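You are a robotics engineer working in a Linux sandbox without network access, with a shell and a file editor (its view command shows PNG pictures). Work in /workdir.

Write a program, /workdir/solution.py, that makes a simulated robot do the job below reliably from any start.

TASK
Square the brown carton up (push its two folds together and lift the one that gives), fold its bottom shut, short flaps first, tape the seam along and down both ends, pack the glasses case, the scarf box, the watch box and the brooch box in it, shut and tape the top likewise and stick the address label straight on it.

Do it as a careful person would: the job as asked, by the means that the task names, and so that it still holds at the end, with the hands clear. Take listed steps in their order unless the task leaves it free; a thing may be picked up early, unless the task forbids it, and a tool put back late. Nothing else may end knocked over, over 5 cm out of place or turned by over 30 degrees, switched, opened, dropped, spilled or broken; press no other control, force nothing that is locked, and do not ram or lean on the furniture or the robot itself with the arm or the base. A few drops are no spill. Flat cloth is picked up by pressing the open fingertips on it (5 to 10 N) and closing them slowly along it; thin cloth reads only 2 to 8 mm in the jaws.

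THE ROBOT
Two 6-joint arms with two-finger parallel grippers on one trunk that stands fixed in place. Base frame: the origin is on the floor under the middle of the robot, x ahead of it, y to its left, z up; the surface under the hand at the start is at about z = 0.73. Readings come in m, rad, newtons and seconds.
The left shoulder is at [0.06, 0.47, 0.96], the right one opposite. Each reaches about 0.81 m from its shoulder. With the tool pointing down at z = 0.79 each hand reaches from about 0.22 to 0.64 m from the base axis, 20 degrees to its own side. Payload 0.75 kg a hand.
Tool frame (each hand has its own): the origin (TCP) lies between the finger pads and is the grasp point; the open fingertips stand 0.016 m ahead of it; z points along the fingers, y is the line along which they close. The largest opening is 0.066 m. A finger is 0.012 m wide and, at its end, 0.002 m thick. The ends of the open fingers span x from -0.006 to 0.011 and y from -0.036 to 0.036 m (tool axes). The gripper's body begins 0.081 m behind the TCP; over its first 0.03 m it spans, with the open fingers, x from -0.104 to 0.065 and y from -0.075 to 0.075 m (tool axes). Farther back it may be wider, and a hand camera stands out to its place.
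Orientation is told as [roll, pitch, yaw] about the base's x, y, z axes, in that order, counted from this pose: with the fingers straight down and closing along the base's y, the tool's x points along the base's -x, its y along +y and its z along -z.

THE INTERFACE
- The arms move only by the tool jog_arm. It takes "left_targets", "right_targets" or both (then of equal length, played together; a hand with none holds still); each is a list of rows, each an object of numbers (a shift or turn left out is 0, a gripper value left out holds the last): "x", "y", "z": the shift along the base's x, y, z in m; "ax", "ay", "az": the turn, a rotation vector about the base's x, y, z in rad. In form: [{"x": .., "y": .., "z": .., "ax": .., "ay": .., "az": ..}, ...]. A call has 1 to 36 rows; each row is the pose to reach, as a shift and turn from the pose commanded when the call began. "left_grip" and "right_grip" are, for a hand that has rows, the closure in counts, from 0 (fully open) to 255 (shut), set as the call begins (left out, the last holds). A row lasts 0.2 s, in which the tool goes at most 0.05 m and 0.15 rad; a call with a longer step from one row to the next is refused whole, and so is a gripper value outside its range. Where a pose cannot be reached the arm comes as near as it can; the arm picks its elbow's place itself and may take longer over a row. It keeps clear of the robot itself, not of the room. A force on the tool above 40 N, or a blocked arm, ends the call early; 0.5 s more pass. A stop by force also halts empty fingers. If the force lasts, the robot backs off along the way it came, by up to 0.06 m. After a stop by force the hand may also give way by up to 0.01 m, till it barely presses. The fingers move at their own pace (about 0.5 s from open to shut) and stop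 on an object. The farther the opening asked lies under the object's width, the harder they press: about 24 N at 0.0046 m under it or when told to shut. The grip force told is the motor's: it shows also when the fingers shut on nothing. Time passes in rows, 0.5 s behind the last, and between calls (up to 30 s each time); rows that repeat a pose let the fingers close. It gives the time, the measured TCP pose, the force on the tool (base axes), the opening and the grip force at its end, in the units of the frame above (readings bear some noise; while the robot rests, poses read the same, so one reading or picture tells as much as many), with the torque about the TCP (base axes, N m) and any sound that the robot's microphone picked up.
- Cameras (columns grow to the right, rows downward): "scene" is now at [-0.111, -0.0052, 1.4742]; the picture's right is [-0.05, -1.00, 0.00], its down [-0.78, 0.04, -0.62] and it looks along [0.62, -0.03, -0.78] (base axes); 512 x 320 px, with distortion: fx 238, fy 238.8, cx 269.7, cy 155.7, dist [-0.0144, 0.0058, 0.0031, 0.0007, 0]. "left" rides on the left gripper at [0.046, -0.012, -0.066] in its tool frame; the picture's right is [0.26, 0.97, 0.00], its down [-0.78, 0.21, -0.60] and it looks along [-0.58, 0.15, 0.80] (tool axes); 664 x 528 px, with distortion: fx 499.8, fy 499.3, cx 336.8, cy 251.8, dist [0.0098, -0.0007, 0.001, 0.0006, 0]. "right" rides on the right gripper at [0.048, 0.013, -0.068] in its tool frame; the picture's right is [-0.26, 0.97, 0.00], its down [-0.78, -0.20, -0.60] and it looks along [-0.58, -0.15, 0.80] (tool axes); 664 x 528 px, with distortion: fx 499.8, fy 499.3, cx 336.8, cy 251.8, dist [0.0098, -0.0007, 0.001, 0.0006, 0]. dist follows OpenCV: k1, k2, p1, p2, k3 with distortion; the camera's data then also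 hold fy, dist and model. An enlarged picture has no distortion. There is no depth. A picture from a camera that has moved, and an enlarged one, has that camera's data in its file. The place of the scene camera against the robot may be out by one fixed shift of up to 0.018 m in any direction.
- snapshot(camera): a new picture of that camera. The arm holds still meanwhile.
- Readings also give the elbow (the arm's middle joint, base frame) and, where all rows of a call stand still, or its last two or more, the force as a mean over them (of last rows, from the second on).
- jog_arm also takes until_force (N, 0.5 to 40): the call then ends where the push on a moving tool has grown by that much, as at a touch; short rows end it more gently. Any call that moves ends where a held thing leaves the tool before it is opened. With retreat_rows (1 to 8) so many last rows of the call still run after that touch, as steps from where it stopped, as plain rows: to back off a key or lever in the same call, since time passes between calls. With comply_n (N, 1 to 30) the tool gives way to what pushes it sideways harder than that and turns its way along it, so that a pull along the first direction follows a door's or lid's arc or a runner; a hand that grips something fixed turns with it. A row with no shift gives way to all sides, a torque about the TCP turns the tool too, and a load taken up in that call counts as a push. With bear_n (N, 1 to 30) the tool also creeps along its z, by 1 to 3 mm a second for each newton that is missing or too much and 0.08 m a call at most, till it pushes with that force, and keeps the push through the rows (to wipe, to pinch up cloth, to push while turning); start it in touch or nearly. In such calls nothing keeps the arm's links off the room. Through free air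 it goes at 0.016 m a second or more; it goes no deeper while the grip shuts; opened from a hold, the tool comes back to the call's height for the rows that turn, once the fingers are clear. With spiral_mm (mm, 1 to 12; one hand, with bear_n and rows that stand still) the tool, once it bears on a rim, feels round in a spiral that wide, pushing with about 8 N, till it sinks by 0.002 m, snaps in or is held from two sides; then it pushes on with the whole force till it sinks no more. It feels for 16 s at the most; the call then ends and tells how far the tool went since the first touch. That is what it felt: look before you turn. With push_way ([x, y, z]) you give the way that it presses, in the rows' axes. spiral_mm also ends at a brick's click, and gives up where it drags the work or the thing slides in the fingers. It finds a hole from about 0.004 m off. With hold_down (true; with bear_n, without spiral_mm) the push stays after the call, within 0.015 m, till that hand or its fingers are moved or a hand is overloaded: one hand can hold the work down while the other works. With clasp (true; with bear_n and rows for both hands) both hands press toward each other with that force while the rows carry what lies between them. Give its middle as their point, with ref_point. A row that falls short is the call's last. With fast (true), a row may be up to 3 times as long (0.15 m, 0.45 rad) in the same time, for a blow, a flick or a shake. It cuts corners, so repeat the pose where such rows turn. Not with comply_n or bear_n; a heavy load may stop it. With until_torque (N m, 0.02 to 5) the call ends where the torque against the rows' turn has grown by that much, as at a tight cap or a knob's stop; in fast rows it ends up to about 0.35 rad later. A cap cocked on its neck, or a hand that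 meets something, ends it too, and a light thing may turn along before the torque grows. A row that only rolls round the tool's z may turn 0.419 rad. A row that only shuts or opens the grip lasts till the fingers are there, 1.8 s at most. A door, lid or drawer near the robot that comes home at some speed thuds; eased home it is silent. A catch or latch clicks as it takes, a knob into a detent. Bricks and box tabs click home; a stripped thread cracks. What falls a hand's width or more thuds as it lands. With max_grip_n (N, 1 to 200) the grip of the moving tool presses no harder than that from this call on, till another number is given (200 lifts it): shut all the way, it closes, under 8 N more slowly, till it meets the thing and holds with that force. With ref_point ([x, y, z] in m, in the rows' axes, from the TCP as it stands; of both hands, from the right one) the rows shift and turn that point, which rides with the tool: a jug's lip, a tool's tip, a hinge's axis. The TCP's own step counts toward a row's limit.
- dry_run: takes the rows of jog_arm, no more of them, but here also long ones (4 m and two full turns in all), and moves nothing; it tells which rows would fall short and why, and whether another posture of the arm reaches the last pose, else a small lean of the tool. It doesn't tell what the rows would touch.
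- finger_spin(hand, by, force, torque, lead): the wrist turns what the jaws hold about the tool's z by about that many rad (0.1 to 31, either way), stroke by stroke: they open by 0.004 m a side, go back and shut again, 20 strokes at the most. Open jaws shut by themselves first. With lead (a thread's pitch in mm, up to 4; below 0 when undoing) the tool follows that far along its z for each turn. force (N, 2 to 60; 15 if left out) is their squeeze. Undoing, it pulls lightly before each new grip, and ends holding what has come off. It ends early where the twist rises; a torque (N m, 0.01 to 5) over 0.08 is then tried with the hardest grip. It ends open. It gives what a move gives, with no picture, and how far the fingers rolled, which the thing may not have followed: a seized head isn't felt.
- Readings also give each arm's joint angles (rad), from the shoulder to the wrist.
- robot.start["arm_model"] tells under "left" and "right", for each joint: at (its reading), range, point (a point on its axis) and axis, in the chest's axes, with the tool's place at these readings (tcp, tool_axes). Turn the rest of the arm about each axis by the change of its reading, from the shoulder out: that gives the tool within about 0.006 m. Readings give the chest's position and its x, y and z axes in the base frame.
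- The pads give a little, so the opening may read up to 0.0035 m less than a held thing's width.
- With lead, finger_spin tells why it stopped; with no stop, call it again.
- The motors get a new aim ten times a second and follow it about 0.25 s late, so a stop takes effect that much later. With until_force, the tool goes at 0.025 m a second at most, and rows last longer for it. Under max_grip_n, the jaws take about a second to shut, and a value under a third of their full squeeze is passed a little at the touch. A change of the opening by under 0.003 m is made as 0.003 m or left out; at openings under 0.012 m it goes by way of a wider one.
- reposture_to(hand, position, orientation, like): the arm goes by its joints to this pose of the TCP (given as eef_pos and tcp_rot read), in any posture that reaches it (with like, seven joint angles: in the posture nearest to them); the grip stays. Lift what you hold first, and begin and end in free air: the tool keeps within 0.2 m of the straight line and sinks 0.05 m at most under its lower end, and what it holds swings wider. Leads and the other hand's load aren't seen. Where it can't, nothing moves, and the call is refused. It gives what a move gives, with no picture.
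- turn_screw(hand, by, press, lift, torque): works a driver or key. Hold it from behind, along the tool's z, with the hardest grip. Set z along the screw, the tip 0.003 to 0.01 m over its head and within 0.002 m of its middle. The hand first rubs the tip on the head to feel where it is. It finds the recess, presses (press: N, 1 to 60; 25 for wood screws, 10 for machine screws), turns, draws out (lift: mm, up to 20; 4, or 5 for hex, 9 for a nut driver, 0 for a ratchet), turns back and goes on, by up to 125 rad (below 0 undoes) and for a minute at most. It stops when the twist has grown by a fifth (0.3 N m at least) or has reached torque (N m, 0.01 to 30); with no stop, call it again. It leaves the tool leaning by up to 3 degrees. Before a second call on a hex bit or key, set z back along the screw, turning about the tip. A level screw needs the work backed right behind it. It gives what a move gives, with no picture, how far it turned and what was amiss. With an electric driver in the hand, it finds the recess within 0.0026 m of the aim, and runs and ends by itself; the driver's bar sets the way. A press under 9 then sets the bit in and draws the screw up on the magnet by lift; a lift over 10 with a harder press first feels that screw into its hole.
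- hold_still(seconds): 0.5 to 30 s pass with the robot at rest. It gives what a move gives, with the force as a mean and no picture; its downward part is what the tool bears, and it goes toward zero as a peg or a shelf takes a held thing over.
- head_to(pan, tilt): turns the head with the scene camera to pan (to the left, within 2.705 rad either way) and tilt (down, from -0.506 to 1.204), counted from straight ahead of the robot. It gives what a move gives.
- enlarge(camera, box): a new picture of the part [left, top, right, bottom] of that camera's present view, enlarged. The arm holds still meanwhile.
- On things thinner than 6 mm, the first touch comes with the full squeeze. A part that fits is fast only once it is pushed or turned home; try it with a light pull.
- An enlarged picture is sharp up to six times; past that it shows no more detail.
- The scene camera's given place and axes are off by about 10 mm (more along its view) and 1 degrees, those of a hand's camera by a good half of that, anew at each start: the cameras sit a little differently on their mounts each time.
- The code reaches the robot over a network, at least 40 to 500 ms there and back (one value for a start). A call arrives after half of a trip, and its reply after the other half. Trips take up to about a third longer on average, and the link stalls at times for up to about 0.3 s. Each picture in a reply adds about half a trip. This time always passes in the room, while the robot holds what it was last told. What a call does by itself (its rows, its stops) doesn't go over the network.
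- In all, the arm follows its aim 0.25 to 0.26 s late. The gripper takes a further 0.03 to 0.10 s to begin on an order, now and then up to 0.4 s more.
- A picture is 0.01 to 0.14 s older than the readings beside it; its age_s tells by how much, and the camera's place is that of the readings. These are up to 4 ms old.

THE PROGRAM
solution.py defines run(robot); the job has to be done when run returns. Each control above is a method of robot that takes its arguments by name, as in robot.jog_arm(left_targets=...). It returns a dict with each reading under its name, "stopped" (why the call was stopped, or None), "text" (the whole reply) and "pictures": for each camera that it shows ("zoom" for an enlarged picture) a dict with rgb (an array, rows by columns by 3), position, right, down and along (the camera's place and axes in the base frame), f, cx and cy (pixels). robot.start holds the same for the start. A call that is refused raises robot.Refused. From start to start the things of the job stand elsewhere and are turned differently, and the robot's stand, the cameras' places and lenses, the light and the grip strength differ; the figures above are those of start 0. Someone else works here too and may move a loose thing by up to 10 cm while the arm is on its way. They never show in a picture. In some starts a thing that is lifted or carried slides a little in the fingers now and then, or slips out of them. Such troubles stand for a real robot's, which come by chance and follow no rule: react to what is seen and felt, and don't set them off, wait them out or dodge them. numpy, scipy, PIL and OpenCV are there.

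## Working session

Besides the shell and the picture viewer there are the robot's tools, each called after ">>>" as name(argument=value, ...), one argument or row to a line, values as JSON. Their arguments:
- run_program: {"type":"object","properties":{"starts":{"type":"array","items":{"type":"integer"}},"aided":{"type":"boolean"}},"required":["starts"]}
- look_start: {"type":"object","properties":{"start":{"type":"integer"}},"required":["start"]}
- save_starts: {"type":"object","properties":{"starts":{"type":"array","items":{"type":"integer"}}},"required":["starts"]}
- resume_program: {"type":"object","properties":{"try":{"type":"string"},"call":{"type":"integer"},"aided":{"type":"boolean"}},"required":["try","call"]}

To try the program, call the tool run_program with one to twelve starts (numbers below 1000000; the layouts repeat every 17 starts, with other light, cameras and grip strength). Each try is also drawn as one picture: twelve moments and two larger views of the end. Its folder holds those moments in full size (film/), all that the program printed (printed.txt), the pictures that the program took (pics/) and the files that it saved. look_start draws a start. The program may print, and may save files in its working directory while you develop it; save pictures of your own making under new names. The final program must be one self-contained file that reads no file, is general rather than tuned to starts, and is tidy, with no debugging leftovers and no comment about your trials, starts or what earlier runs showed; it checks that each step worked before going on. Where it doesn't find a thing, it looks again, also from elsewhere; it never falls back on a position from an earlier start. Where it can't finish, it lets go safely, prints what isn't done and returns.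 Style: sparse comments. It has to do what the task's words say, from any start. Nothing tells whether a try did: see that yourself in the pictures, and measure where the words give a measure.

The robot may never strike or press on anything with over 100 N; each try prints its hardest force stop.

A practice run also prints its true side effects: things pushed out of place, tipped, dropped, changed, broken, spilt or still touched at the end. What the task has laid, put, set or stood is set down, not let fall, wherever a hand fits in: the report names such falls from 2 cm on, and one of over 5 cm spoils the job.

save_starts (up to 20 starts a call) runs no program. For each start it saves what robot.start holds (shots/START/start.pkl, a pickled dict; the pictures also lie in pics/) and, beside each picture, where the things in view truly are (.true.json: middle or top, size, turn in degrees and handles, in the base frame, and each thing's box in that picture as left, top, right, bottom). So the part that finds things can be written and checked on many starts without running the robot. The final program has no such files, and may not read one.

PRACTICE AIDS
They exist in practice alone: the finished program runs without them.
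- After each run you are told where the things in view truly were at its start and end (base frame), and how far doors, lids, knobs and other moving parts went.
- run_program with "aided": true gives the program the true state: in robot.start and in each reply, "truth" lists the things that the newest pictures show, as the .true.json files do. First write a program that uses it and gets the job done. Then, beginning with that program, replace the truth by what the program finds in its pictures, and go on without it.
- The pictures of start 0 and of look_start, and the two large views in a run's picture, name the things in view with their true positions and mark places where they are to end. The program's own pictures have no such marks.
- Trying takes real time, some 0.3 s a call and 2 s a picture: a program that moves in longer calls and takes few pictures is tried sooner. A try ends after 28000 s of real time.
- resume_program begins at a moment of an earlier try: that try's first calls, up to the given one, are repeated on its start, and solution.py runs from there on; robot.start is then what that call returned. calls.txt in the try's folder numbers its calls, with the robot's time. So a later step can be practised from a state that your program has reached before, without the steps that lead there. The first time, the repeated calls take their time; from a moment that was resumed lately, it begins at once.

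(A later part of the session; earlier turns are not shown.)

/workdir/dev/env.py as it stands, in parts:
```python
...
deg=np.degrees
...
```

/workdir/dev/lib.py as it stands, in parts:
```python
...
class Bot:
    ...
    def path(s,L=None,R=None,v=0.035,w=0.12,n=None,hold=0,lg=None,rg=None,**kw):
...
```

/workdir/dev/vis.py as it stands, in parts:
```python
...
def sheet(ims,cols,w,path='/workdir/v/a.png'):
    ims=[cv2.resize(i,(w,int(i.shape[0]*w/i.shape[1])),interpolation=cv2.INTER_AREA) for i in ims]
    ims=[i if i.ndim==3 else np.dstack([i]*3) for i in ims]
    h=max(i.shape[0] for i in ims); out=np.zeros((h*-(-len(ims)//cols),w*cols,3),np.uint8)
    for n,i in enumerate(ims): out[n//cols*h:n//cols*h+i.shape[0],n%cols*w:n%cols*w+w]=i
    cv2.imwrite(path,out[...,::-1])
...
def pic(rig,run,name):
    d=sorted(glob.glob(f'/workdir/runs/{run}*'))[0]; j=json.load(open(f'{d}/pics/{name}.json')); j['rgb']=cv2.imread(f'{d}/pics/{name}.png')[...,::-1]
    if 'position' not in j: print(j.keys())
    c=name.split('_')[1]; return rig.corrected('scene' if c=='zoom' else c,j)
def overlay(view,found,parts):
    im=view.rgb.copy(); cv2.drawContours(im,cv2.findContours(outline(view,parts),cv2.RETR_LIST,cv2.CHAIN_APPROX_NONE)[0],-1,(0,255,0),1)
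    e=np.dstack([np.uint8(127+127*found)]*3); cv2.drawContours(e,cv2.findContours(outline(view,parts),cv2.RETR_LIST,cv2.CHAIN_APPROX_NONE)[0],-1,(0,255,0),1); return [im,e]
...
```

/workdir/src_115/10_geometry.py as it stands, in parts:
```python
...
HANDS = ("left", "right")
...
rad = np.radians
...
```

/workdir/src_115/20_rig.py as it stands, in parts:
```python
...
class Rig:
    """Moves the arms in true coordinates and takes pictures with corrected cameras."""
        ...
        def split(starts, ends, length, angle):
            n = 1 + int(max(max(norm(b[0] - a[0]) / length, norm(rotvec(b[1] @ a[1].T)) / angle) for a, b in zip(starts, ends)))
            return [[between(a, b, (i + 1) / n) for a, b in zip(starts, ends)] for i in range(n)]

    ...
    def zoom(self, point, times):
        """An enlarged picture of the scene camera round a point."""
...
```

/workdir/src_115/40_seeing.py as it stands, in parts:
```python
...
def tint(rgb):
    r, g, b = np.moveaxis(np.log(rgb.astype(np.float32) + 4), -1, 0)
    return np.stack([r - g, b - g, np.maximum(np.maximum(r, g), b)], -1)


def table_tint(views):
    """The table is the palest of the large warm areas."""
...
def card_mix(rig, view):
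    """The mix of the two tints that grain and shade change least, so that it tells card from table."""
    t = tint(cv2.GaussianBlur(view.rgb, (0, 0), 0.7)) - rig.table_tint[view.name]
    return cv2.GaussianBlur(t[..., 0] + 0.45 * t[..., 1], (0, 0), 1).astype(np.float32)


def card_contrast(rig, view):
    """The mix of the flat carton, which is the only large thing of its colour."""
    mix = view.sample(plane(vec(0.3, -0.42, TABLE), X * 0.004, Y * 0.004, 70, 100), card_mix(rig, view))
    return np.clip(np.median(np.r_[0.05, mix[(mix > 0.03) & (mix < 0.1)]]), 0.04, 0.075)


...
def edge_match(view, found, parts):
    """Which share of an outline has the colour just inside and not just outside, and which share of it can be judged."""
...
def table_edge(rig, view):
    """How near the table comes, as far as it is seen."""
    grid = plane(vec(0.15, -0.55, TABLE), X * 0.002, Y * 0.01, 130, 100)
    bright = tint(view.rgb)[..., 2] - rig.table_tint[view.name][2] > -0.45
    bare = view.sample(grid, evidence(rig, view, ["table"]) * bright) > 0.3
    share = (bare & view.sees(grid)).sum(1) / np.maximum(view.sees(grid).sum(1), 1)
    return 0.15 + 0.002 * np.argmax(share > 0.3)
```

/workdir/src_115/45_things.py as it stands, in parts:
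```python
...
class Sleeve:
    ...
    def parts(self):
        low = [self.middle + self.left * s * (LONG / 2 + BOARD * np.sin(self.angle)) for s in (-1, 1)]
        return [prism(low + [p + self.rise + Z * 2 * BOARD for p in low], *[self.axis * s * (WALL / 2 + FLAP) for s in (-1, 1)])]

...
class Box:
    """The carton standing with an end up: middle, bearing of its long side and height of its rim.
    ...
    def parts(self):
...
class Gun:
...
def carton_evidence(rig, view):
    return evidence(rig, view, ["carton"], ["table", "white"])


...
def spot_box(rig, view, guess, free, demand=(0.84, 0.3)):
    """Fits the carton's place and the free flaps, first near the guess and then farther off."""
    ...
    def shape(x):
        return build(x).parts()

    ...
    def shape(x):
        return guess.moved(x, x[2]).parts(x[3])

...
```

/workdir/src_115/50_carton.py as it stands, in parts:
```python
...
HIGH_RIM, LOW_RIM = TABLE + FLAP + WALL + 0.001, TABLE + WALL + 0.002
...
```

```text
truly, at the start (base frame, m): brown carton middle [0.343, -0.168, 0.732], turned -78.0 degrees; glasses case middle [0.329, 0.08, 0.748], turned -64.0 degrees; brown carton inside top [0.299, -0.177, 0.818], turned -78.0 degrees; scarf box middle [0.525, -0.018, 0.745], turned -105.0 degrees; watch box middle [0.261, 0.271, 0.75], turned 138.0 degrees; brooch box middle [0.442, 0.182, 0.744], turned 65.0 degrees; address label middle [0.556, 0.182, 0.805], turned -104.0 degrees; brown carton left wall middle [0.336, -0.134, 0.739], turned to 2.0 degrees (shut 90.0, open 0.0); brown carton left bottom flap middle [0.248, -0.152, 0.739], turned to 0.0 degrees (shut 90.0, open 0.0); brown carton left top flap middle [0.424, -0.115, 0.739], turned to 0.0 degrees (shut 90.0, open 0.0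); brown carton front bottom flap middle [0.251, -0.187, 0.732], turned to 0.0 degrees (shut 90.0, open 0.0); brown carton front top flap middle [0.435, -0.149, 0.732], turned to 0.0 degrees (shut 90.0, open 0.0); label feeder middle [0.581, 0.176, 0.767], turned -104.0 degrees; phone bridge middle [0.467, 0.295, 0.747], turned -90.0 degrees; brown carton back wall middle [0.378, -0.334, 0.742], turned to 178.0 degrees (shut 90.0, open 0.0); brown carton back bottom flap middle [0.286, -0.354, 0.742], turned to 0.0 degrees (shut 90.0, open 0.0)
truly, at the end (base frame, m): brown carton middle [0.378, -0.229, 0.782], turned 156.0 degrees; scarf box middle [0.363, -0.168, 0.752], turned -24.0 degrees; brooch box middle [0.503, -0.15, 0.751], turned -117.0 degrees; address label middle [0.428, -0.118, 0.835], turned -114.0 degrees; battery pack middle [0.292, 0.49, 0.753], turned -86.0 degrees; side rail middle [0.467, 0.512, 0.747], turned -90.0 degrees; side rail middle [0.467, 0.462, 0.747], turned -90.0 degrees; purple turntable middle [0.282, 0.655, 0.739], turned -90.0 degrees; light bar middle [0.467, 0.411, 0.752], turned 0.0 degrees; bar rest middle [0.467, 0.4, 0.736], turned -90.0 degrees; light bar middle [0.467, 0.359, 0.752], turned 0.0 degrees; orange t-shirt middle [0.49, -0.809, 0.76], its own corners (two of the hem, then the upper outer ends) [[0.503, -0.843, 0.737], [0.507, -0.816, 0.731], [0.575, -0.751, 0.731], [0.389, -0.837, 0.731]], the middle of its top edge [0.472, -0.765, 0.732], 21% lying open; red tape gun middle [0.498, -0.508, 0.759], turned 15.0 degrees; phone bridge middle [0.467, 0.295, 0.747], turned -90.0 degrees
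truly, parts that move: brown carton left wall turns from 90 (shut) to 0 (open) degrees: 2 at the start, 2 to 135 on the way, 91.2 at the end; brown carton left bottom flap turns from 90 (shut) to 0 (open) degrees: 0 at the start, 0 to 148 on the way, 89.7 at the end; brown carton left top flap turns from 90 (shut) to 0 (open) degrees: 0 at the start, 0 to 126.1 on the way, 90 at the end; brown carton front bottom flap turns from 90 (shut) to 0 (open) degrees: 0 at the start, -1.6 to 90.3 on the way, 90 at the end; brown carton front top flap turns from 90 (shut) to 0 (open) degrees: 0 at the start, -82.3 to 90.3 on the way, 90.1 at the end; brown carton back wall turns from 90 (shut) to 0 (open) degrees: 178 at the start, 45 to 178 on the way, 88.8 at the end; brown carton back bottom flap turns from 90 (shut) to 0 (open) degrees: 0 at the start, -1.7 to 90.3 on the way, 90 at the end; brown carton back top flap turns from 90 (shut) to 0 (open) degrees: 0 at the start, -82.4 to 90.3 on the way, 90.2 at the end
The carton is packed, taped and labelled.

start 52: the program ran to its end; ended at 1387 s after 722 calls; force stops 0; side effects: none; picture: runs/116_start52/film.png
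truly, at the start (base frame, m): brown carton middle [0.437, -0.145, 0.732], turned -90.0 degrees; glasses case middle [0.403, 0.105, 0.748], turned -89.0 degrees; brown carton inside top [0.392, -0.145, 0.818], turned -90.0 degrees; scarf box middle [0.487, 0.105, 0.745], turned -92.0 degrees; watch box middle [0.303, 0.233, 0.75], turned -132.0 degrees; brooch box middle [0.282, 0.145, 0.744], turned -100.0 degrees; address label middle [0.6, 0.115, 0.805], turned -90.0 degrees; brown carton front bottom flap middle [0.343, -0.145, 0.732], turned to 0.0 degrees (shut 90.0, open 0.0); brown carton left bottom flap middle [0.347, -0.11, 0.739], turned to 0.0 degrees (shut 90.0, open 0.0); brown carton back bottom flap middle [0.343, -0.315, 0.742], turned to 0.0 degrees (shut 90.0, open 0.0); brown carton left wall middle [0.437, -0.11, 0.739], turned to 2.0 degrees (shut 90.0, open 0.0); brown carton back wall middle [0.437, -0.315, 0.742], turned to 178.0 degrees (shut 90.0, open 0.0); brown carton front top flap middle [0.531, -0.145, 0.732], turned to 0.0 degrees (shut 90.0, open 0.0); brown carton left top flap middle [0.527, -0.11, 0.739], turned to 0.0 degrees (shut 90.0, open 0.0); brown carton back top flap middle [0.531, -0.315, 0.742], turned to 0.0 degrees (shut 90.0, open 0.0); phone bridge middle [0.517, 0.295, 0.747], turned -90.0 degrees
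truly, at the end (base frame, m): brown carton middle [0.387, -0.246, 0.782], turned 157.0 degrees; scarf box middle [0.362, -0.181, 0.752], turned -23.0 degrees; address label middle [0.431, -0.126, 0.835], turned -110.0 degrees; battery pack middle [0.342, 0.49, 0.753], turned -86.0 degrees; purple turntable middle [0.332, 0.655, 0.739], turned -90.0 degrees; red tape gun middle [0.461, -0.559, 0.759], turned 9.0 degrees; side rail middle [0.517, 0.512, 0.747], turned -90.0 degrees; side rail middle [0.517, 0.462, 0.747], turned -90.0 degrees; light bar middle [0.517, 0.411, 0.752], turned 0.0 degrees; bar rest middle [0.517, 0.4, 0.736], turned -90.0 degrees; light bar middle [0.517, 0.359, 0.752], turned 0.0 degrees; orange t-shirt middle [0.54, -0.809, 0.76], its own corners (two of the hem, then the upper outer ends) [[0.553, -0.843, 0.737], [0.557, -0.816, 0.731], [0.625, -0.751, 0.731], [0.439, -0.837, 0.731]], the middle of its top edge [0.522, -0.765, 0.732], 21% lying open; phone bridge middle [0.517, 0.295, 0.747], turned -90.0 degrees
truly, parts that move: brown carton front bottom flap turns from 90 (shut) to 0 (open) degrees: 0 at the start, -1.5 to 90.3 on the way, 90 at the end; brown carton left bottom flap turns from 90 (shut) to 0 (open) degrees: 0 at the start, 0 to 147.9 on the way, 89.7 at the end; brown carton back bottom flap turns from 90 (shut) to 0 (open) degrees: 0 at the start, -1.8 to 90.3 on the way, 90 at the end; brown carton left wall turns from 90 (shut) to 0 (open) degrees: 2 at the start, 2 to 135 on the way, 89.1 at the end; brown carton back wall turns from 90 (shut) to 0 (open) degrees: 178 at the start, 45 to 178 on the way, 90.9 at the end; brown carton front top flap turns from 90 (shut) to 0 (open) degrees: 0 at the start,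 -84.6 to 90.3 on the way, 90 at the end; brown carton left top flap turns from 90 (shut) to 0 (open) degrees: 0 at the start, 0 to 125.3 on the way, 90 at the end; brown carton back top flap turns from 90 (shut) to 0 (open) degrees: 0 at the start, -79.4 to 90.3 on the way, 90.3 at the end
The carton is packed, taped and labelled.

start 53: the program ran to its end; ended at 1227 s after 708 calls; force stops 0; side effects: none; picture: runs/116_start53/film.png
truly, at the start (base frame, m): brown carton middle [0.438, -0.085, 0.732], turned -83.0 degrees; glasses case middle [0.472, 0.186, 0.748], turned -87.0 degrees; brown carton inside top [0.393, -0.09, 0.818], turned -83.0 degrees; scarf box middle [0.594, 0.141, 0.745], turned 84.0 degrees; watch box middle [0.358, 0.124, 0.75], turned -149.0 degrees; brooch box middle [0.435, 0.317, 0.744], turned -166.0 degrees; address label middle [0.686, 0.183, 0.805], turned -101.0 degrees; brown carton left bottom flap middle [0.344, -0.061, 0.739], turned to 0.0 degrees (shut 90.0, open 0.0); brown carton front bottom flap middle [0.344, -0.096, 0.732], turned to 0.0 degrees (shut 90.0, open 0.0); brown carton left wall middle [0.434, -0.05, 0.739], turned to 2.0 degrees (shut 90.0, open 0.0); brown carton back bottom flap middle [0.365, -0.265, 0.742], turned to 0.0 degrees (shut 90.0, open 0.0); brown carton back wall middle [0.458, -0.254, 0.742], turned to 178.0 degrees (shut 90.0, open 0.0); brown carton left top flap middle [0.523, -0.039, 0.739], turned to 0.0 degrees (shut 90.0, open 0.0); brown carton front top flap middle [0.531, -0.074, 0.732], turned to 0.0 degrees (shut 90.0, open 0.0); brown carton back top flap middle [0.551, -0.243, 0.742], turned to 0.0 degrees (shut 90.0, open 0.0); phone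 bridge middle [0.567, 0.345, 0.747], turned -90.0 degrees
truly, at the end (base frame, m): brown carton middle [0.383, -0.235, 0.782], turned 155.0 degrees; brown carton inside top [0.42, -0.156, 0.738], turned 155.0 degrees; scarf box middle [0.372, -0.176, 0.752], turned 157.0 degrees; address label middle [0.436, -0.117, 0.835], turned -116.0 degrees; battery pack middle [0.392, 0.54, 0.753], turned -86.0 degrees; purple turntable middle [0.382, 0.705, 0.739], turned -90.0 degrees; side rail middle [0.567, 0.512, 0.747], turned -90.0 degrees; light bar middle [0.567, 0.461, 0.752], turned 0.0 degrees; side rail middle [0.567, 0.562, 0.747], turned -90.0 degrees; light bar middle [0.567, 0.409, 0.752], turned 0.0 degrees; bar rest middle [0.567, 0.45, 0.736], turned -90.0 degrees; phone bridge middle [0.567, 0.345, 0.747], turned -90.0 degrees; orange t-shirt middle [0.59, -0.759, 0.76], its own corners (two of the hem, then the upper outer ends) [[0.604, -0.793, 0.737], [0.607, -0.766, 0.731], [0.675, -0.701, 0.731], [0.489, -0.787, 0.731]], the middle of its top edge [0.572, -0.715, 0.732], 21% lying open; red tape gun middle [0.531, -0.444, 0.759], turned 23.0 degrees
truly, parts that move: brown carton left bottom flap turns from 90 (shut) to 0 (open) degrees: 0 at the start, 0 to 143.6 on the way, 89.7 at the end; brown carton front bottom flap turns from 90 (shut) to 0 (open) degrees: 0 at the start, -1.4 to 90.3 on the way, 90 at the end; brown carton left wall turns from 90 (shut) to 0 (open) degrees: 2 at the start, 2 to 135 on the way, 88.4 at the end; brown carton back bottom flap turns from 90 (shut) to 0 (open) degrees: 0 at the start, -1.5 to 90.3 on the way, 90 at the end; brown carton back wall turns from 90 (shut) to 0 (open) degrees: 178 at the start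, 45 to 178 on the way, 91.6 at the end; brown carton left top flap turns from 90 (shut) to 0 (open) degrees: 0 at the start, -1.4 to 123.6 on the way, 90 at the end; brown carton front top flap turns from 90 (shut) to 0 (open) degrees: 0 at the start, -84.4 to 90.3 on the way, 90.1 at the end; brown carton back top flap turns from 90 (shut) to 0 (open) degrees: 0 at the start, -83.2 to 90.3 on the way, 90.3 at the end
The carton is packed, taped and labelled.

start 54: the program ran to its end; ended at 1216 s after 667 calls; force stops 0; side effects: none; picture: runs/116_start54/film.png
truly, at the start (base frame, m): brown carton middle [0.487, -0.145, 0.732], turned -90.0 degrees; glasses case middle [0.453, 0.105, 0.748], turned -89.0 degrees; brown carton inside top [0.442, -0.145, 0.818], turned -90.0 degrees; scarf box middle [0.537, 0.105, 0.745], turned -92.0 degrees; watch box middle [0.367, 0.055, 0.75], turned -88.0 degrees; brooch box middle [0.39, 0.233, 0.744], turned 113.0 degrees; address label middle [0.65, 0.115, 0.805], turned -90.0 degrees; brown carton left bottom flap middle [0.397, -0.11, 0.739], turned to 0.0 degrees (shut 90.0, open 0.0); brown carton front bottom flap middle [0.393, -0.145, 0.732], turned to 0.0 degrees (shut 90.0, open 0.0); brown carton left wall middle [0.487, -0.11, 0.739], turned to 2.0 degrees (shut 90.0, open 0.0); brown carton back bottom flap middle [0.393, -0.315, 0.742], turned to 0.0 degrees (shut 90.0, open 0.0); brown carton back wall middle [0.487, -0.315, 0.742], turned to 178.0 degrees (shut 90.0, open 0.0); brown carton left top flap middle [0.577, -0.11, 0.739], turned to 0.0 degrees (shut 90.0, open 0.0); brown carton front top flap middle [0.581, -0.145, 0.732], turned to 0.0 degrees (shut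 90.0, open 0.0); brown carton back top flap middle [0.581, -0.315, 0.742], turned to 0.0 degrees (shut 90.0, open 0.0); phone bridge middle [0.567, 0.295, 0.747], turned -90.0 degrees
truly, at the end (base frame, m): brown carton middle [0.396, -0.242, 0.782], turned 157.0 degrees; brown carton inside top [0.43, -0.162, 0.738], turned 157.0 degrees; scarf box middle [0.379, -0.181, 0.752], turned -22.0 degrees; address label middle [0.446, -0.127, 0.835], turned -112.0 degrees; battery pack middle [0.392, 0.49, 0.753], turned -86.0 degrees; purple turntable middle [0.382, 0.655, 0.739], turned -90.0 degrees; red tape gun middle [0.511, -0.564, 0.759], turned 8.0 degrees; side rail middle [0.567, 0.512, 0.747], turned -90.0 degrees; side rail middle [0.567, 0.462, 0.747], turned -90.0 degrees; light bar middle [0.567, 0.411, 0.752], turned 0.0 degrees; bar rest middle [0.567, 0.4, 0.736], turned -90.0 degrees; light bar middle [0.567, 0.359, 0.752], turned 0.0 degrees; phone bridge middle [0.567, 0.295, 0.747], turned -90.0 degrees; orange t-shirt middle [0.59, -0.809, 0.76], its own corners (two of the hem, then the upper outer ends) [[0.604, -0.843, 0.737], [0.607, -0.816, 0.731], [0.675, -0.751, 0.731], [0.489, -0.837, 0.731]], the middle of its top edge [0.572, -0.765, 0.732], 21% lying open
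truly, parts that move: brown carton left bottom flap turns from 90 (shut) to 0 (open) degrees: 0 at the start, 0 to 144.4 on the way, 89.7 at the end; brown carton front bottom flap turns from 90 (shut) to 0 (open) degrees: 0 at the start, -4.6 to 90.3 on the way, 90 at the end; brown carton left wall turns from 90 (shut) to 0 (open) degrees: 2 at the start, 2 to 135 on the way, 91.5 at the end; brown carton back bottom flap turns from 90 (shut) to 0 (open) degrees: 0 at the start, -6.1 to 90.3 on the way, 90 at the end; brown carton back wall turns from 90 (shut) to 0 (open) degrees: 178 at the start, 45 to 178 on the way, 88.5 at the end; brown carton left top flap turns from 90 (shut) to 0 (open) degrees: 0 at the start, -0.1 to 126.1 on the way, 90 at the end; brown carton front top flap turns from 90 (shut) to 0 (open) degrees: 0 at the start, -82.8 to 90.3 on the way, 90 at the end; brown carton back top flap turns from 90 (shut) to 0 (open) degrees: 0 at the start, -82.4 to 90.3 on the way, 90.2 at the end
The carton is packed, taped and labelled.

start 55: the program ran to its end; ended at 2992 s after 1624 calls; force stops 0; side effects: none; picture: runs/116_start55/film.png
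truly, at the start (base frame, m): brown carton middle [0.379, -0.094, 0.732], turned -95.0 degrees; glasses case middle [0.4, 0.134, 0.748], turned -91.0 degrees; brown carton inside top [0.335, -0.09, 0.818], turned -95.0 degrees; scarf box middle [0.497, 0.223, 0.745], turned 97.0 degrees; watch box middle [0.313, 0.092, 0.75], turned -47.0 degrees; brooch box middle [0.367, 0.29, 0.744], turned 105.0 degrees; address label middle [0.609, 0.095, 0.805], turned -60.0 degrees; brown carton left wall middle [0.382, -0.059, 0.739], turned to 2.0 degrees (shut 90.0, open 0.0); brown carton left bottom flap middle [0.293, -0.051, 0.739], turned to 0.0 degrees (shut 90.0, open 0.0); brown carton front bottom flap middle [0.286, -0.085, 0.732], turned to 0.0 degrees (shut 90.0, open 0.0); brown carton left top flap middle [0.472, -0.068, 0.739], turned to 0.0 degrees (shut 90.0, open 0.0); brown carton front top flap middle [0.472, -0.103, 0.732], turned to 0.0 degrees (shut 90.0, open 0.0); brown carton back wall middle [0.363, -0.264, 0.742], turned to 178.0 degrees (shut 90.0, open 0.0); brown carton back bottom flap middle [0.269, -0.255, 0.742], turned to 0.0 degrees (shut 90.0, open 0.0); brown carton back top flap middle [0.456, -0.272, 0.742], turned to 0.0 degrees (shut 90.0, open 0.0); phone bridge middle [0.517, 0.345, 0.747], turned -90.0 degrees
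truly, at the end (base frame, m): brown carton middle [0.383, -0.234, 0.782], turned 154.0 degrees; scarf box middle [0.366, -0.175, 0.752], turned -26.0 degrees; address label middle [0.609, 0.095, 0.805], turned -60.0 degrees; battery pack middle [0.342, 0.54, 0.753], turned -86.0 degrees; side rail middle [0.517, 0.512, 0.747], turned -90.0 degrees; light bar middle [0.517, 0.461, 0.752], turned 0.0 degrees; side rail middle [0.517, 0.562, 0.747], turned -90.0 degrees; purple turntable middle [0.332, 0.705, 0.739], turned -90.0 degrees; light bar middle [0.517, 0.409, 0.752], turned 0.0 degrees; bar rest middle [0.517, 0.45, 0.736], turned -90.0 degrees; phone bridge middle [0.517, 0.345, 0.747], turned -90.0 degrees; orange t-shirt middle [0.54, -0.759, 0.76], its own corners (two of the hem, then the upper outer ends) [[0.553, -0.793, 0.737], [0.557, -0.766, 0.731], [0.625, -0.701, 0.731], [0.439, -0.787, 0.731]], the middle of its top edge [0.522, -0.715, 0.732], 21% lying open; red tape gun middle [0.547, -0.467, 0.759], turned 21.0 degrees
truly, parts that move: brown carton left wall turns from 90 (shut) to 0 (open) degrees: 2 at the start, 2 to 135 on the way, 89.9 at the end; brown carton left bottom flap turns from 90 (shut) to 0 (open) degrees: 0 at the start, 0 to 147.8 on the way, 89.7 at the end; brown carton front bottom flap turns from 90 (shut) to 0 (open) degrees: 0 at the start, -0.6 to 90.4 on the way, 90 at the end; brown carton left top flap turns from 90 (shut) to 0 (open) degrees: 0 at the start, 0 to 126.1 on the way, 90 at the end; brown carton front top flap turns from 90 (shut) to 0 (open) degrees: 0 at the start, -84.9 to 90.3 on the way, 89.3 at the end; brown carton back wall turns from 90 (shut) to 0 (open) degrees: 178 at the start, 45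 to 178 on the way, 90.1 at the end; brown carton back bottom flap turns from 90 (shut) to 0 (open) degrees: 0 at the start, -0.8 to 90.5 on the way, 90 at the end; brown carton back top flap turns from 90 (shut) to 0 (open) degrees: 0 at the start, -79 to 90.3 on the way, 90.3 at the end
Trouble: the tape does not cover the seam and both ends
Trouble: the roller does not come to bear on the carton
Trouble: the roller does not come to bear on the carton
Trouble: the roller does not come to bear on the carton
Not done: shut and tape the top; stick the label on

start 56: the program ran to its end; ended at 1484 s after 863 calls; force stops 0; side effects: none; picture: runs/116_start56/film.png
truly, at the start (base frame, m): brown carton middle [0.487, -0.145, 0.732], turned -90.0 degrees; glasses case middle [0.453, 0.105, 0.748], turned -89.0 degrees; brown carton inside top [0.442, -0.145, 0.818], turned -90.0 degrees; scarf box middle [0.537, 0.105, 0.745], turned -92.0 degrees; watch box middle [0.367, 0.055, 0.75], turned -88.0 degrees; brooch box middle [0.369, 0.221, 0.744], turned -39.0 degrees; address label middle [0.65, 0.115, 0.805], turned -90.0 degrees; brown carton back bottom flap middle [0.393, -0.315, 0.742], turned to 0.0 degrees (shut 90.0, open 0.0); brown carton front bottom flap middle [0.393, -0.145, 0.732], turned to 0.0 degrees (shut 90.0, open 0.0); brown carton left bottom flap middle [0.397, -0.11, 0.739], turned to 0.0 degrees (shut 90.0, open 0.0); brown carton back wall middle [0.487, -0.315, 0.742], turned to 178.0 degrees (shut 90.0, open 0.0); brown carton left wall middle [0.487, -0.11, 0.739], turned to 2.0 degrees (shut 90.0, open 0.0); brown carton back top flap middle [0.581, -0.315, 0.742], turned to 0.0 degrees (shut 90.0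, open 0.0); brown carton front top flap middle [0.581, -0.145, 0.732], turned to 0.0 degrees (shut 90.0, open 0.0); brown carton left top flap middle [0.577, -0.11, 0.739], turned to 0.0 degrees (shut 90.0, open 0.0); phone bridge middle [0.567, 0.295, 0.747], turned -90.0 degrees
truly, at the end (base frame, m): brown carton middle [0.388, -0.239, 0.782], turned 154.0 degrees; brown carton inside top [0.426, -0.161, 0.738], turned 154.0 degrees; scarf box middle [0.374, -0.176, 0.752], turned -27.0 degrees; address label middle [0.441, -0.12, 0.835], turned -113.0 degrees; battery pack middle [0.392, 0.49, 0.753], turned -86.0 degrees; purple turntable middle [0.382, 0.655, 0.739], turned -90.0 degrees; red tape gun middle [0.513, -0.571, 0.759], turned 9.0 degrees; side rail middle [0.567, 0.512, 0.747], turned -90.0 degrees; side rail middle [0.567, 0.462, 0.747], turned -90.0 degrees; light bar middle [0.567, 0.411, 0.752], turned 0.0 degrees; bar rest middle [0.567, 0.4, 0.736], turned -90.0 degrees; light bar middle [0.567, 0.359, 0.752], turned 0.0 degrees; phone bridge middle [0.567, 0.295, 0.747], turned -90.0 degrees; orange t-shirt middle [0.59, -0.809, 0.76], its own corners (two of the hem, then the upper outer ends) [[0.604, -0.843, 0.737], [0.607, -0.816, 0.731], [0.675, -0.751, 0.731], [0.489, -0.837, 0.731]], the middle of its top edge [0.572, -0.765, 0.732], 21% lying open
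truly, parts that move: brown carton back bottom flap turns from 90 (shut) to 0 (open) degrees: 0 at the start, -5.9 to 90.3 on the way, 90 at the end; brown carton front bottom flap turns from 90 (shut) to 0 (open) degrees: 0 at the start, -4.1 to 90.3 on the way, 90 at the end; brown carton left bottom flap turns from 90 (shut) to 0 (open) degrees: 0 at the start, 0 to 148.1 on the way, 89.7 at the end; brown carton back wall turns from 90 (shut) to 0 (open) degrees: 178 at the start, 45 to 178 on the way, 90 at the end; brown carton left wall turns from 90 (shut) to 0 (open) degrees: 2 at the start, 2 to 135 on the way, 90 at the end; brown carton back top flap turns from 90 (shut) to 0 (open) degrees: 0 at the start, -81.1 to 90.3 on the way, 90.2 at the end; brown carton front top flap turns from 90 (shut) to 0 (open) degrees: 0 at the start, -83.1 to 90.3 on the way, 89.5 at the end; brown carton left top flap turns from 90 (shut) to 0 (open) degrees: 0 at the start, -1.5 to 126.2 on the way, 90 at the end
The carton is packed, taped and labelled.

start 57: the program ran to its end; ended at 1237 s after 656 calls; force stops 0; side effects: none; picture: runs/116_start57/film.png
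truly, at the start (base frame, m): brown carton middle [0.487, -0.145, 0.732], turned -90.0 degrees; glasses case middle [0.453, 0.105, 0.748], turned -89.0 degrees; brown carton inside top [0.442, -0.145, 0.818], turned -90.0 degrees; scarf box middle [0.554, 0.086, 0.745], turned -89.0 degrees; watch box middle [0.367, 0.055, 0.75], turned -88.0 degrees; brooch box middle [0.336, 0.226, 0.744], turned 38.0 degrees; address label middle [0.65, 0.115, 0.805], turned -90.0 degrees; brown carton left bottom flap middle [0.397, -0.11, 0.739], turned to 0.0 degrees (shut 90.0, open 0.0); brown carton front bottom flap middle [0.393, -0.145, 0.732], turned to 0.0 degrees (shut 90.0, open 0.0); brown carton back bottom flap middle [0.393, -0.315, 0.742], turned to 0.0 degrees (shut 90.0, open 0.0); brown carton left wall middle [0.487, -0.11, 0.739], turned to 2.0 degrees (shut 90.0, open 0.0); brown carton back wall middle [0.487, -0.315, 0.742], turned to 178.0 degrees (shut 90.0, open 0.0); brown carton left top flap middle [0.577, -0.11, 0.739], turned to 0.0 degrees (shut 90.0, open 0.0); brown carton front top flap middle [0.581, -0.145, 0.732], turned to 0.0 degrees (shut 90.0, open 0.0); brown carton back top flap middle [0.581, -0.315, 0.742], turned to 0.0 degrees (shut 90.0, open 0.0)
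truly, at the end (base frame, m): brown carton middle [0.378, -0.236, 0.782], turned 155.0 degrees; brown carton inside top [0.414, -0.157, 0.738], turned 155.0 degrees; scarf box middle [0.363, -0.177, 0.752], turned 155.0 degrees; address label middle [0.431, -0.117, 0.835], turned -113.0 degrees; battery pack middle [0.392, 0.49, 0.753], turned -86.0 degrees; purple turntable middle [0.382, 0.655, 0.739], turned -90.0 degrees; side rail middle [0.567, 0.512, 0.747], turned -90.0 degrees; red tape gun middle [0.519, -0.577, 0.759], turned 11.0 degrees; side rail middle [0.567, 0.462, 0.747], turned -90.0 degrees; light bar middle [0.567, 0.411, 0.752], turned 0.0 degrees; bar rest middle [0.567, 0.4, 0.736], turned -90.0 degrees; light bar middle [0.567, 0.359, 0.752], turned 0.0 degrees; phone bridge middle [0.567, 0.295, 0.747], turned -90.0 degrees; orange t-shirt middle [0.59, -0.809, 0.76], its own corners (two of the hem, then the upper outer ends) [[0.603, -0.843, 0.737], [0.607, -0.816, 0.731], [0.675, -0.751, 0.731], [0.489, -0.837, 0.731]], the middle of its top edge [0.572, -0.765, 0.732], 21% lying open
truly, parts that move: brown carton left bottom flap turns from 90 (shut) to 0 (open) degrees: 0 at the start, 0 to 148.1 on the way, 89.7 at the end; brown carton front bottom flap turns from 90 (shut) to 0 (open) degrees: 0 at the start, -1.6 to 90.5 on the way, 90 at the end; brown carton back bottom flap turns from 90 (shut) to 0 (open) degrees: 0 at the start, -2 to 90.6 on the way, 90 at the end; brown carton left wall turns from 90 (shut) to 0 (open) degrees: 2 at the start, 2 to 135 on the way, 90.3 at the end; brown carton back wall turns from 90 (shut) to 0 (open) degrees: 178 at the start, 45 to 178 on the way, 89.7 at the end; brown carton left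 top flap turns from 90 (shut) to 0 (open) degrees: 0 at the start, -1.1 to 126.1 on the way, 90 at the end; brown carton front top flap turns from 90 (shut) to 0 (open) degrees: 0 at the start, -84.3 to 90.3 on the way, 90 at the end; brown carton back top flap turns from 90 (shut) to 0 (open) degrees: 0 at the start, -85.9 to 90.3 on the way, 90.3 at the end
The carton is packed, taped and labelled.

start 58: the program ran to its end; ended at 1229 s after 652 calls; force stops 0; side effects: none; picture: runs/116_start58/film.png
truly, at the start (base frame, m): brown carton middle [0.301, -0.182, 0.732], turned -76.0 degrees; glasses case middle [0.357, 0.092, 0.748], turned -89.0 degrees; brown carton inside top [0.258, -0.192, 0.818], turned -76.0 degrees; scarf box middle [0.433, 0.111, 0.745], turned -85.0 degrees; watch box middle [0.274, 0.158, 0.75], turned 4.0 degrees; brooch box middle [0.34, 0.301, 0.744], turned -82.0 degrees; address label middle [0.531, 0.078, 0.805], turned -76.0 degrees; brown carton front top flap middle [0.392, -0.159, 0.732], turned to 0.0 degrees (shut 90.0, open 0.0); brown carton left top flap middle [0.38, -0.126, 0.739], turned to 0.0 degrees (shut 90.0, open 0.0); brown carton back top flap middle [0.433, -0.324, 0.742], turned to 0.0 degrees (shut 90.0, open 0.0); brown carton left wall middle [0.293, -0.148, 0.739], turned to 2.0 degrees (shut 90.0, open 0.0); brown carton back wall middle [0.342, -0.347, 0.742], turned to 178.0 degrees (shut 90.0, open 0.0); brown carton left bottom flap middle [0.205, -0.169, 0.739], turned to 0.0 degrees (shut 90.0, open 0.0); brown carton back bottom flap middle [0.251, -0.369, 0.742], turned to 0.0 degrees (shut 90.0, open 0.0); leaflet middle [0.711, -0.334, 0.863], turned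 -92.0 degrees; red tape gun middle [0.418, -0.519, 0.759], turned 20.0 degrees
truly, at the end (base frame, m): brown carton middle [0.387, -0.233, 0.782], turned 151.0 degrees; brown carton inside top [0.428, -0.157, 0.738], turned 151.0 degrees; scarf box middle [0.371, -0.17, 0.752], turned -28.0 degrees; address label middle [0.447, -0.116, 0.835], turned -117.0 degrees; battery pack middle [0.292, 0.49, 0.753], turned -86.0 degrees; side rail middle [0.467, 0.512, 0.747], turned -90.0 degrees; side rail middle [0.467, 0.462, 0.747], turned -90.0 degrees; light bar middle [0.467, 0.411, 0.752], turned 0.0 degrees; purple turntable middle [0.282, 0.655, 0.739], turned -90.0 degrees; red tape gun middle [0.441, -0.53, 0.759], turned 17.0 degrees; bar rest middle [0.467, 0.4, 0.736], turned -90.0 degrees; light bar middle [0.467, 0.359, 0.752], turned 0.0 degrees; orange t-shirt middle [0.49, -0.809, 0.76], its own corners (two of the hem, then the upper outer ends) [[0.503, -0.843, 0.737], [0.507, -0.816, 0.731], [0.575, -0.751, 0.731], [0.389, -0.837, 0.731]], the middle of its top edge [0.472, -0.765, 0.732], 21% lying open; phone bridge middle [0.467, 0.295, 0.747], turned -90.0 degrees
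truly, parts that move: brown carton front top flap turns from 90 (shut) to 0 (open) degrees: 0 at the start, -82.9 to 90.3 on the way, 90.1 at the end; brown carton left top flap turns from 90 (shut) to 0 (open) degrees: 0 at the start, 0 to 126.1 on the way, 90 at the end; brown carton back top flap turns from 90 (shut) to 0 (open) degrees: 0 at the start, -81.6 to 90.3 on the way, 90.2 at the end; brown carton left wall turns from 90 (shut) to 0 (open) degrees: 2 at the start, 2 to 135 on the way, 88.3 at the end; brown carton back wall turns from 90 (shut) to 0 (open) degrees: 178 at the start, 45 to 178 on the way, 91.7 at the end; brown carton left bottom flap turns from 90 (shut) to 0 (open) degrees: 0 at the start, 0 to 146.1 on the way, 89.7 at the end; brown carton back bottom flap turns from 90 (shut) to 0 (open) degrees: 0 at the start, -1.5 to 90.3 on the way, 90 at the end; brown carton front bottom flap turns from 90 (shut) to 0 (open) degrees: 0 at the start, -1.1 to 90.3 on the way, 90 at the end
The carton is packed, taped and labelled.

start 59: the program ran to its end; ended at 708 s after 355 calls; force stops 0; side effects: none; picture: runs/116_start59/film.png
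truly, at the start (base frame, m): brown carton middle [0.487, -0.145, 0.732], turned -90.0 degrees; glasses case middle [0.451, 0.083, 0.748], turned 80.0 degrees; brown carton inside top [0.442, -0.145, 0.818], turned -90.0 degrees; scarf box middle [0.565, 0.132, 0.745], turned 87.0 degrees; watch box middle [0.367, 0.055, 0.75], turned -88.0 degrees; brooch box middle [0.34, 0.246, 0.744], turned -116.0 degrees; address label middle [0.65, 0.115, 0.805], turned -90.0 degrees; brown carton left bottom flap middle [0.397, -0.11, 0.739], turned to 0.0 degrees (shut 90.0, open 0.0); brown carton front bottom flap middle [0.393, -0.145, 0.732], turned to 0.0 degrees (shut 90.0, open 0.0); brown carton back bottom flap middle [0.393, -0.315, 0.742], turned to 0.0 degrees (shut 90.0, open 0.0); brown carton left wall middle [0.487, -0.11, 0.739], turned to 2.0 degrees (shut 90.0, open 0.0); brown carton back wall middle [0.487, -0.315, 0.742], turned to 178.0 degrees (shut 90.0, open 0.0); brown carton left top flap middle [0.577, -0.11, 0.739], turned to 0.0 degrees (shut 90.0, open 0.0); brown carton front top flap middle [0.581, -0.145, 0.732], turned to 0.0 degrees (shut 90.0, open 0.0); phone bridge middle [0.567, 0.295, 0.747], turned -90.0 degrees; brown carton back top flap middle [0.581, -0.315, 0.742], turned to 0.0 degrees (shut 90.0, open 0.0)
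truly, at the end (base frame, m): brown carton middle [0.399, -0.254, 0.782], turned 174.0 degrees; glasses case middle [0.451, 0.083, 0.748], turned 80.0 degrees; brown carton inside top [0.409, -0.168, 0.738], turned 174.0 degrees; scarf box middle [0.565, 0.132, 0.745], turned 87.0 degrees; watch box middle [0.367, 0.055, 0.75], turned -88.0 degrees; brooch box middle [0.34, 0.246, 0.744], turned -116.0 degrees; address label middle [0.65, 0.115, 0.805], turned -90.0 degrees; battery pack middle [0.392, 0.49, 0.753], turned -86.0 degrees; purple turntable middle [0.382, 0.655, 0.739], turned -90.0 degrees; red tape gun middle [0.508, -0.566, 0.759], turned 11.0 degrees; side rail middle [0.567, 0.512, 0.747], turned -90.0 degrees; side rail middle [0.567, 0.462, 0.747], turned -90.0 degrees; light bar middle [0.567, 0.411, 0.752], turned 0.0 degrees; bar rest middle [0.567, 0.4, 0.736], turned -90.0 degrees; light bar middle [0.567, 0.359, 0.752], turned 0.0 degrees; brown carton front top flap middle [0.395, -0.287, 0.861], turned to -50.5 degrees (shut 90.0, open 0.0)
truly, parts that move: brown carton left bottom flap turns from 90 (shut) to 0 (open) degrees: 0 at the start, 0 to 147.7 on the way, 89.7 at the end; brown carton front bottom flap turns from 90 (shut) to 0 (open) degrees: 0 at the start, -1.5 to 90.3 on the way, 90 at the end; brown carton back bottom flap turns from 90 (shut) to 0 (open) degrees: 0 at the start, -1.4 to 90.3 on the way, 90 at the end; brown carton left wall turns from 90 (shut) to 0 (open) degrees: 2 at the start, 2 to 135 on the way, 88 at the end; brown carton back wall turns from 90 (shut) to 0 (open) degrees: 178 at the start, 45 to 178 on the way, 92 at the end; brown carton left top flap turns from 90 (shut) to 0 (open) degrees: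 0 at the start, 0 to 0 on the way, -0 at the end; brown carton front top flap turns from 90 (shut) to 0 (open) degrees: 0 at the start, -85.8 to 2.1 on the way, -50.5 at the end; brown carton back top flap turns from 90 (shut) to 0 (open) degrees: 0 at the start, -91.2 to 0.7 on the way, -51.9 at the end
Trouble: the long flaps do not stay apart
Trouble: the long flaps do not stay apart
Trouble: the long flaps do not stay apart
Not done: spread the top's long flaps; pack the four things; turn it for taping; fold the top's short flaps; shut and tape the top; stick the label on
```

```bash
cd /workdir && cp solution.py dev/solution_116.py && ls runs/116_start59 && tail -60 runs/116_start59/calls.txt | cut -c1-130 | awk 'NR%3==0' ; ls runs/116_start59/pics | tail -12; cat dev/vis.py; cat dev/mont.py
```

```text
calls.txt
film
film.png
pics
printed.txt
solution.py
298 573.0 s hold_still
301 578.8 s enlarge
304 585.1 s jog_arm
307 599.5 s hold_still
310 605.3 s enlarge
313 609.7 s jog_arm
316 613.2 s jog_arm
319 620.6 s jog_arm
322 623.2 s jog_arm
325 637.6 s hold_still
328 643.5 s enlarge
331 649.6 s jog_arm
334 652.5 s jog_arm
337 667.9 s jog_arm
340 676.4 s jog_arm
343 682.7 s jog_arm
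346 696.9 s jog_arm
349 699.6 s jog_arm
352 703.5 s reposture_to
355 708.0 s jog_arm
362_zoom.json
362_zoom.png
370_zoom.json
370_zoom.png
373_zoom.json
373_zoom.png
382_zoom.json
382_zoom.png
384_zoom.json
384_zoom.png
391_zoom.json
391_zoom.png
import sys; sys.path.insert(0,'/workdir/dev')
from env import *
import env
def data(k): return pickle.load(open(f'/workdir/data/{k}.pkl','rb'))
def sheet(ims,cols,w,path='/workdir/v/a.png'):
    ims=[cv2.resize(i,(w,int(i.shape[0]*w/i.shape[1])),interpolation=cv2.INTER_AREA) for i in ims]
    ims=[i if i.ndim==3 else np.dstack([i]*3) for i in ims]
    h=max(i.shape[0] for i in ims); out=np.zeros((h*-(-len(ims)//cols),w*cols,3),np.uint8)
    for n,i in enumerate(ims): out[n//cols*h:n//cols*h+i.shape[0],n%cols*w:n%cols*w+w]=i
    cv2.imwrite(path,out[...,::-1])
import json
def saved(run,mark=0):
    """rig as saved at the n-th mark of a run (following resumes is up to the caller)"""
    d=sorted(glob.glob(f'/workdir/runs/{run}*'))[0]; L=[l for l in open((glob.glob(d+'/**/log.txt',recursive=True)+[d+'/printed.txt'])[0]) if l.startswith('MARK')][mark]; t=float(L.split('t=')[1])
    k=int(d.split('start')[1])
    f=sorted(glob.glob(f'/workdir/state/{t}_*.pkl'),key=os.path.getmtime)[-1]
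    r=Rig.__new__(Rig); r.contrast=0.046; r.__dict__.update(pickle.load(open(f,'rb'))[0]); return r
def pic(rig,run,name):
    d=sorted(glob.glob(f'/workdir/runs/{run}*'))[0]; j=json.load(open(f'{d}/pics/{name}.json')); j['rgb']=cv2.imread(f'{d}/pics/{name}.png')[...,::-1]
    if 'position' not in j: print(j.keys())
    c=name.split('_')[1]; return rig.corrected('scene' if c=='zoom' else c,j)
def overlay(view,found,parts):
    im=view.rgb.copy(); cv2.drawContours(im,cv2.findContours(outline(view,parts),cv2.RETR_LIST,cv2.CHAIN_APPROX_NONE)[0],-1,(0,255,0),1)
    e=np.dstack([np.uint8(127+127*found)]*3); cv2.drawContours(e,cv2.findContours(outline(view,parts),cv2.RETR_LIST,cv2.CHAIN_APPROX_NONE)[0],-1,(0,255,0),1); return [im,e]
def marks(run):
    d=sorted(glob.glob(f'/workdir/runs/{run}*'))[0]
    return [(l.split()[1],int(l.split('call ')[1].split()[0])) for l in open(d+'/log.txt') if l.startswith('MARK')]
def zoom_before(run,call,back=0):
    """name of the last enlarged picture up to that call (whole runs only)"""
    d=sorted(glob.glob(f'/workdir/runs/{run}*'))[0]
    n=sum(1 for l in open(d+'/calls.txt') if 'enlarge' in l and int(l.split()[0])<=call)
    return os.path.basename(sorted(glob.glob(d+'/pics/*zoom.png'),key=lambda f:int(os.path.basename(f).split('_')[0]))[n-1-back])[:-4]
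import sys,glob,os
from PIL import Image,ImageDraw
# usage: mont.py run cols width pat... 
run=sorted(glob.glob('/workdir/runs/*'))[-1] if sys.argv[1]=='-' else sorted(glob.glob(f'/workdir/runs/{sys.argv[1]}*'))[0]
cols=int(sys.argv[2]);w=int(sys.argv[3]);fs=[]
for p in sys.argv[4:]: fs+=sorted(f for f in glob.glob(f'{run}/{p}') if f.endswith(('png','jpg')))
ims=[Image.open(f).convert('RGB') for f in fs]
ims=[i.resize((w,int(i.height*w/i.width)),Image.LANCZOS) for i in ims]
rows=[ims[i:i+cols] for i in range(0,len(ims),cols)]
W=Image.new('RGB',(w*min(cols,len(ims)),sum(max(i.height for i in r) for r in rows)));y=0;k=0
for r in rows:
    for j,i in enumerate(r):
        ImageDraw.Draw(i).text((3,3),os.path.basename(fs[k])[:-4],fill=(0,255,255));W.paste(i,(j*w,y));k+=1
    y+=max(i.height for i in r)
W.save('/workdir/v/a.png');print(run,len(fs),W.size)
```

```bash
cd /workdir && python dev/mont.py 116_start59 2 640 pics/370_zoom.png pics/373_zoom.png pics/384_zoom.png pics/391_zoom.png
```

```text
/workdir/runs/116_start59 4 (1280, 800)
```

View /workdir/v/a.png

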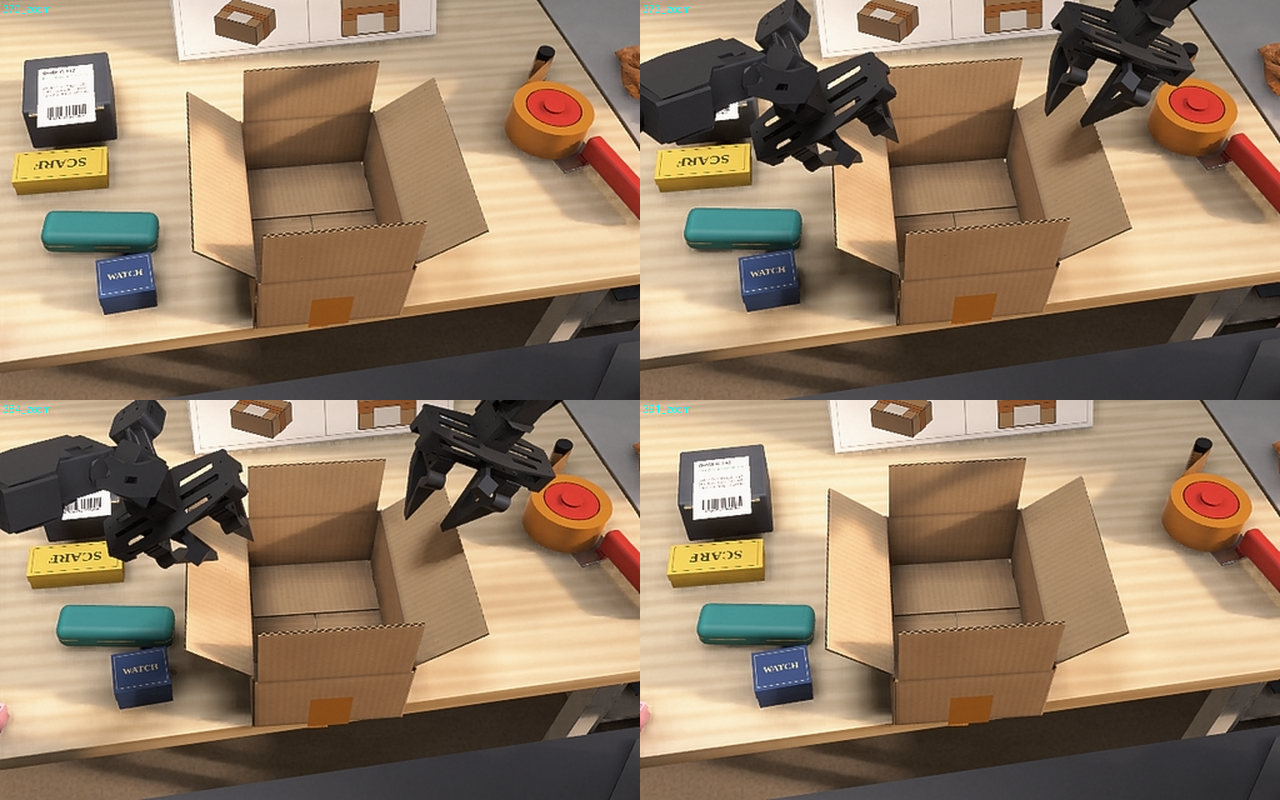

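```bash
cd /workdir && cat >> dev/vis.py <<'E'
def bare(run):
    """an uncalibrated rig with the colours of a run that saved no state"""
    r=Rig.__new__(Rig); r.askew={c:np.zeros(6) for c in HANDS+('scene',)}; r.rise=np.zeros(3); r.edge=.2; r.things={}; r.blocks={}; r.contrast=.05
    d=sorted(glob.glob(f'/workdir/runs/{run}*'))[0]
    z=[os.path.basename(f)[:-4] for f in sorted(glob.glob(d+'/pics/*zoom.png'),key=lambda f:int(os.path.basename(f).split('_')[0]))]
    r.table_tint={'scene':table_tint([pic(r,run,n) for n in z[:2]])}
    v=pic(r,run,z[2]); r.contrast=card_contrast(r,v); r.edge=table_edge(r,v); r.zooms=z; return r
E
cat > /tmp/a.py <<'E'
import sys; sys.path.insert(0,'/workdir/dev')
from vis import *
run='116_start59'; r=bare(run); print(r.table_tint,r.contrast,r.edge)
v=pic(r,run,'391_zoom'); f=carton_evidence(r,v)
b=spot_box(r,v,Box((0.42,-0.19),rad(-5),LOW_RIM,(0,-35,0,-35)),[1,3],(0.5,0.2)); print(b.middle,deg(b.yaw),b.flaps,edge_match(v,f,b.parts()))
print(v.rgb.shape)
m=card_mix(r,v); t=tint(cv2.GaussianBlur(v.rgb,(0,0),2))-r.table_tint['scene']
s=v.rgb.shape[1]/640
for n,(x,y) in dict(flap=(215,190),flap2=(215,140),flap3=(235,240),right=(440,180),wall=(330,260),table=(170,120),table2=(540,230),table3=(480,50),tshade=(215,290)).items():
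    x,y=int(x*s),int(y*s); print(n,v.rgb[y,x],t[y,x],m[y,x].round(3))
sheet(overlay(v,f,b.parts()),2,640)
E
python /tmp/a.py
```

```text
{'scene': array([ 0.124, -0.195,  5.472], dtype=float32)} 0.065619744 0.312
[ 0.416 -0.178  0.   ] -5.9847584826602676 [  0.      5.119   0.    -41.405] (np.float64(0.906456833407913), np.float64(0.6527611374952478))
(320, 512, 3)
flap [250 211 159] [ 0.045 -0.086  0.053] 0.008
flap2 [247 209 156] [ 0.05  -0.088  0.053] 0.007
flap3 [240 196 146] [ 0.077 -0.091 -0.008] 0.034
right [173 141 107] [ 0.079 -0.079 -0.313] 0.047
wall [135  96  62] [ 0.2   -0.21  -0.524] 0.11
table [250 237 203] [-0.071  0.038  0.065] -0.054
table2 [250 226 185] [-0.014 -0.006  0.053] -0.019
table3 [180 158 131] [ 0.002  0.023 -0.247] 0.011
tshade [149 131 107] [ 0.008 -0.001 -0.435] 0.008
```

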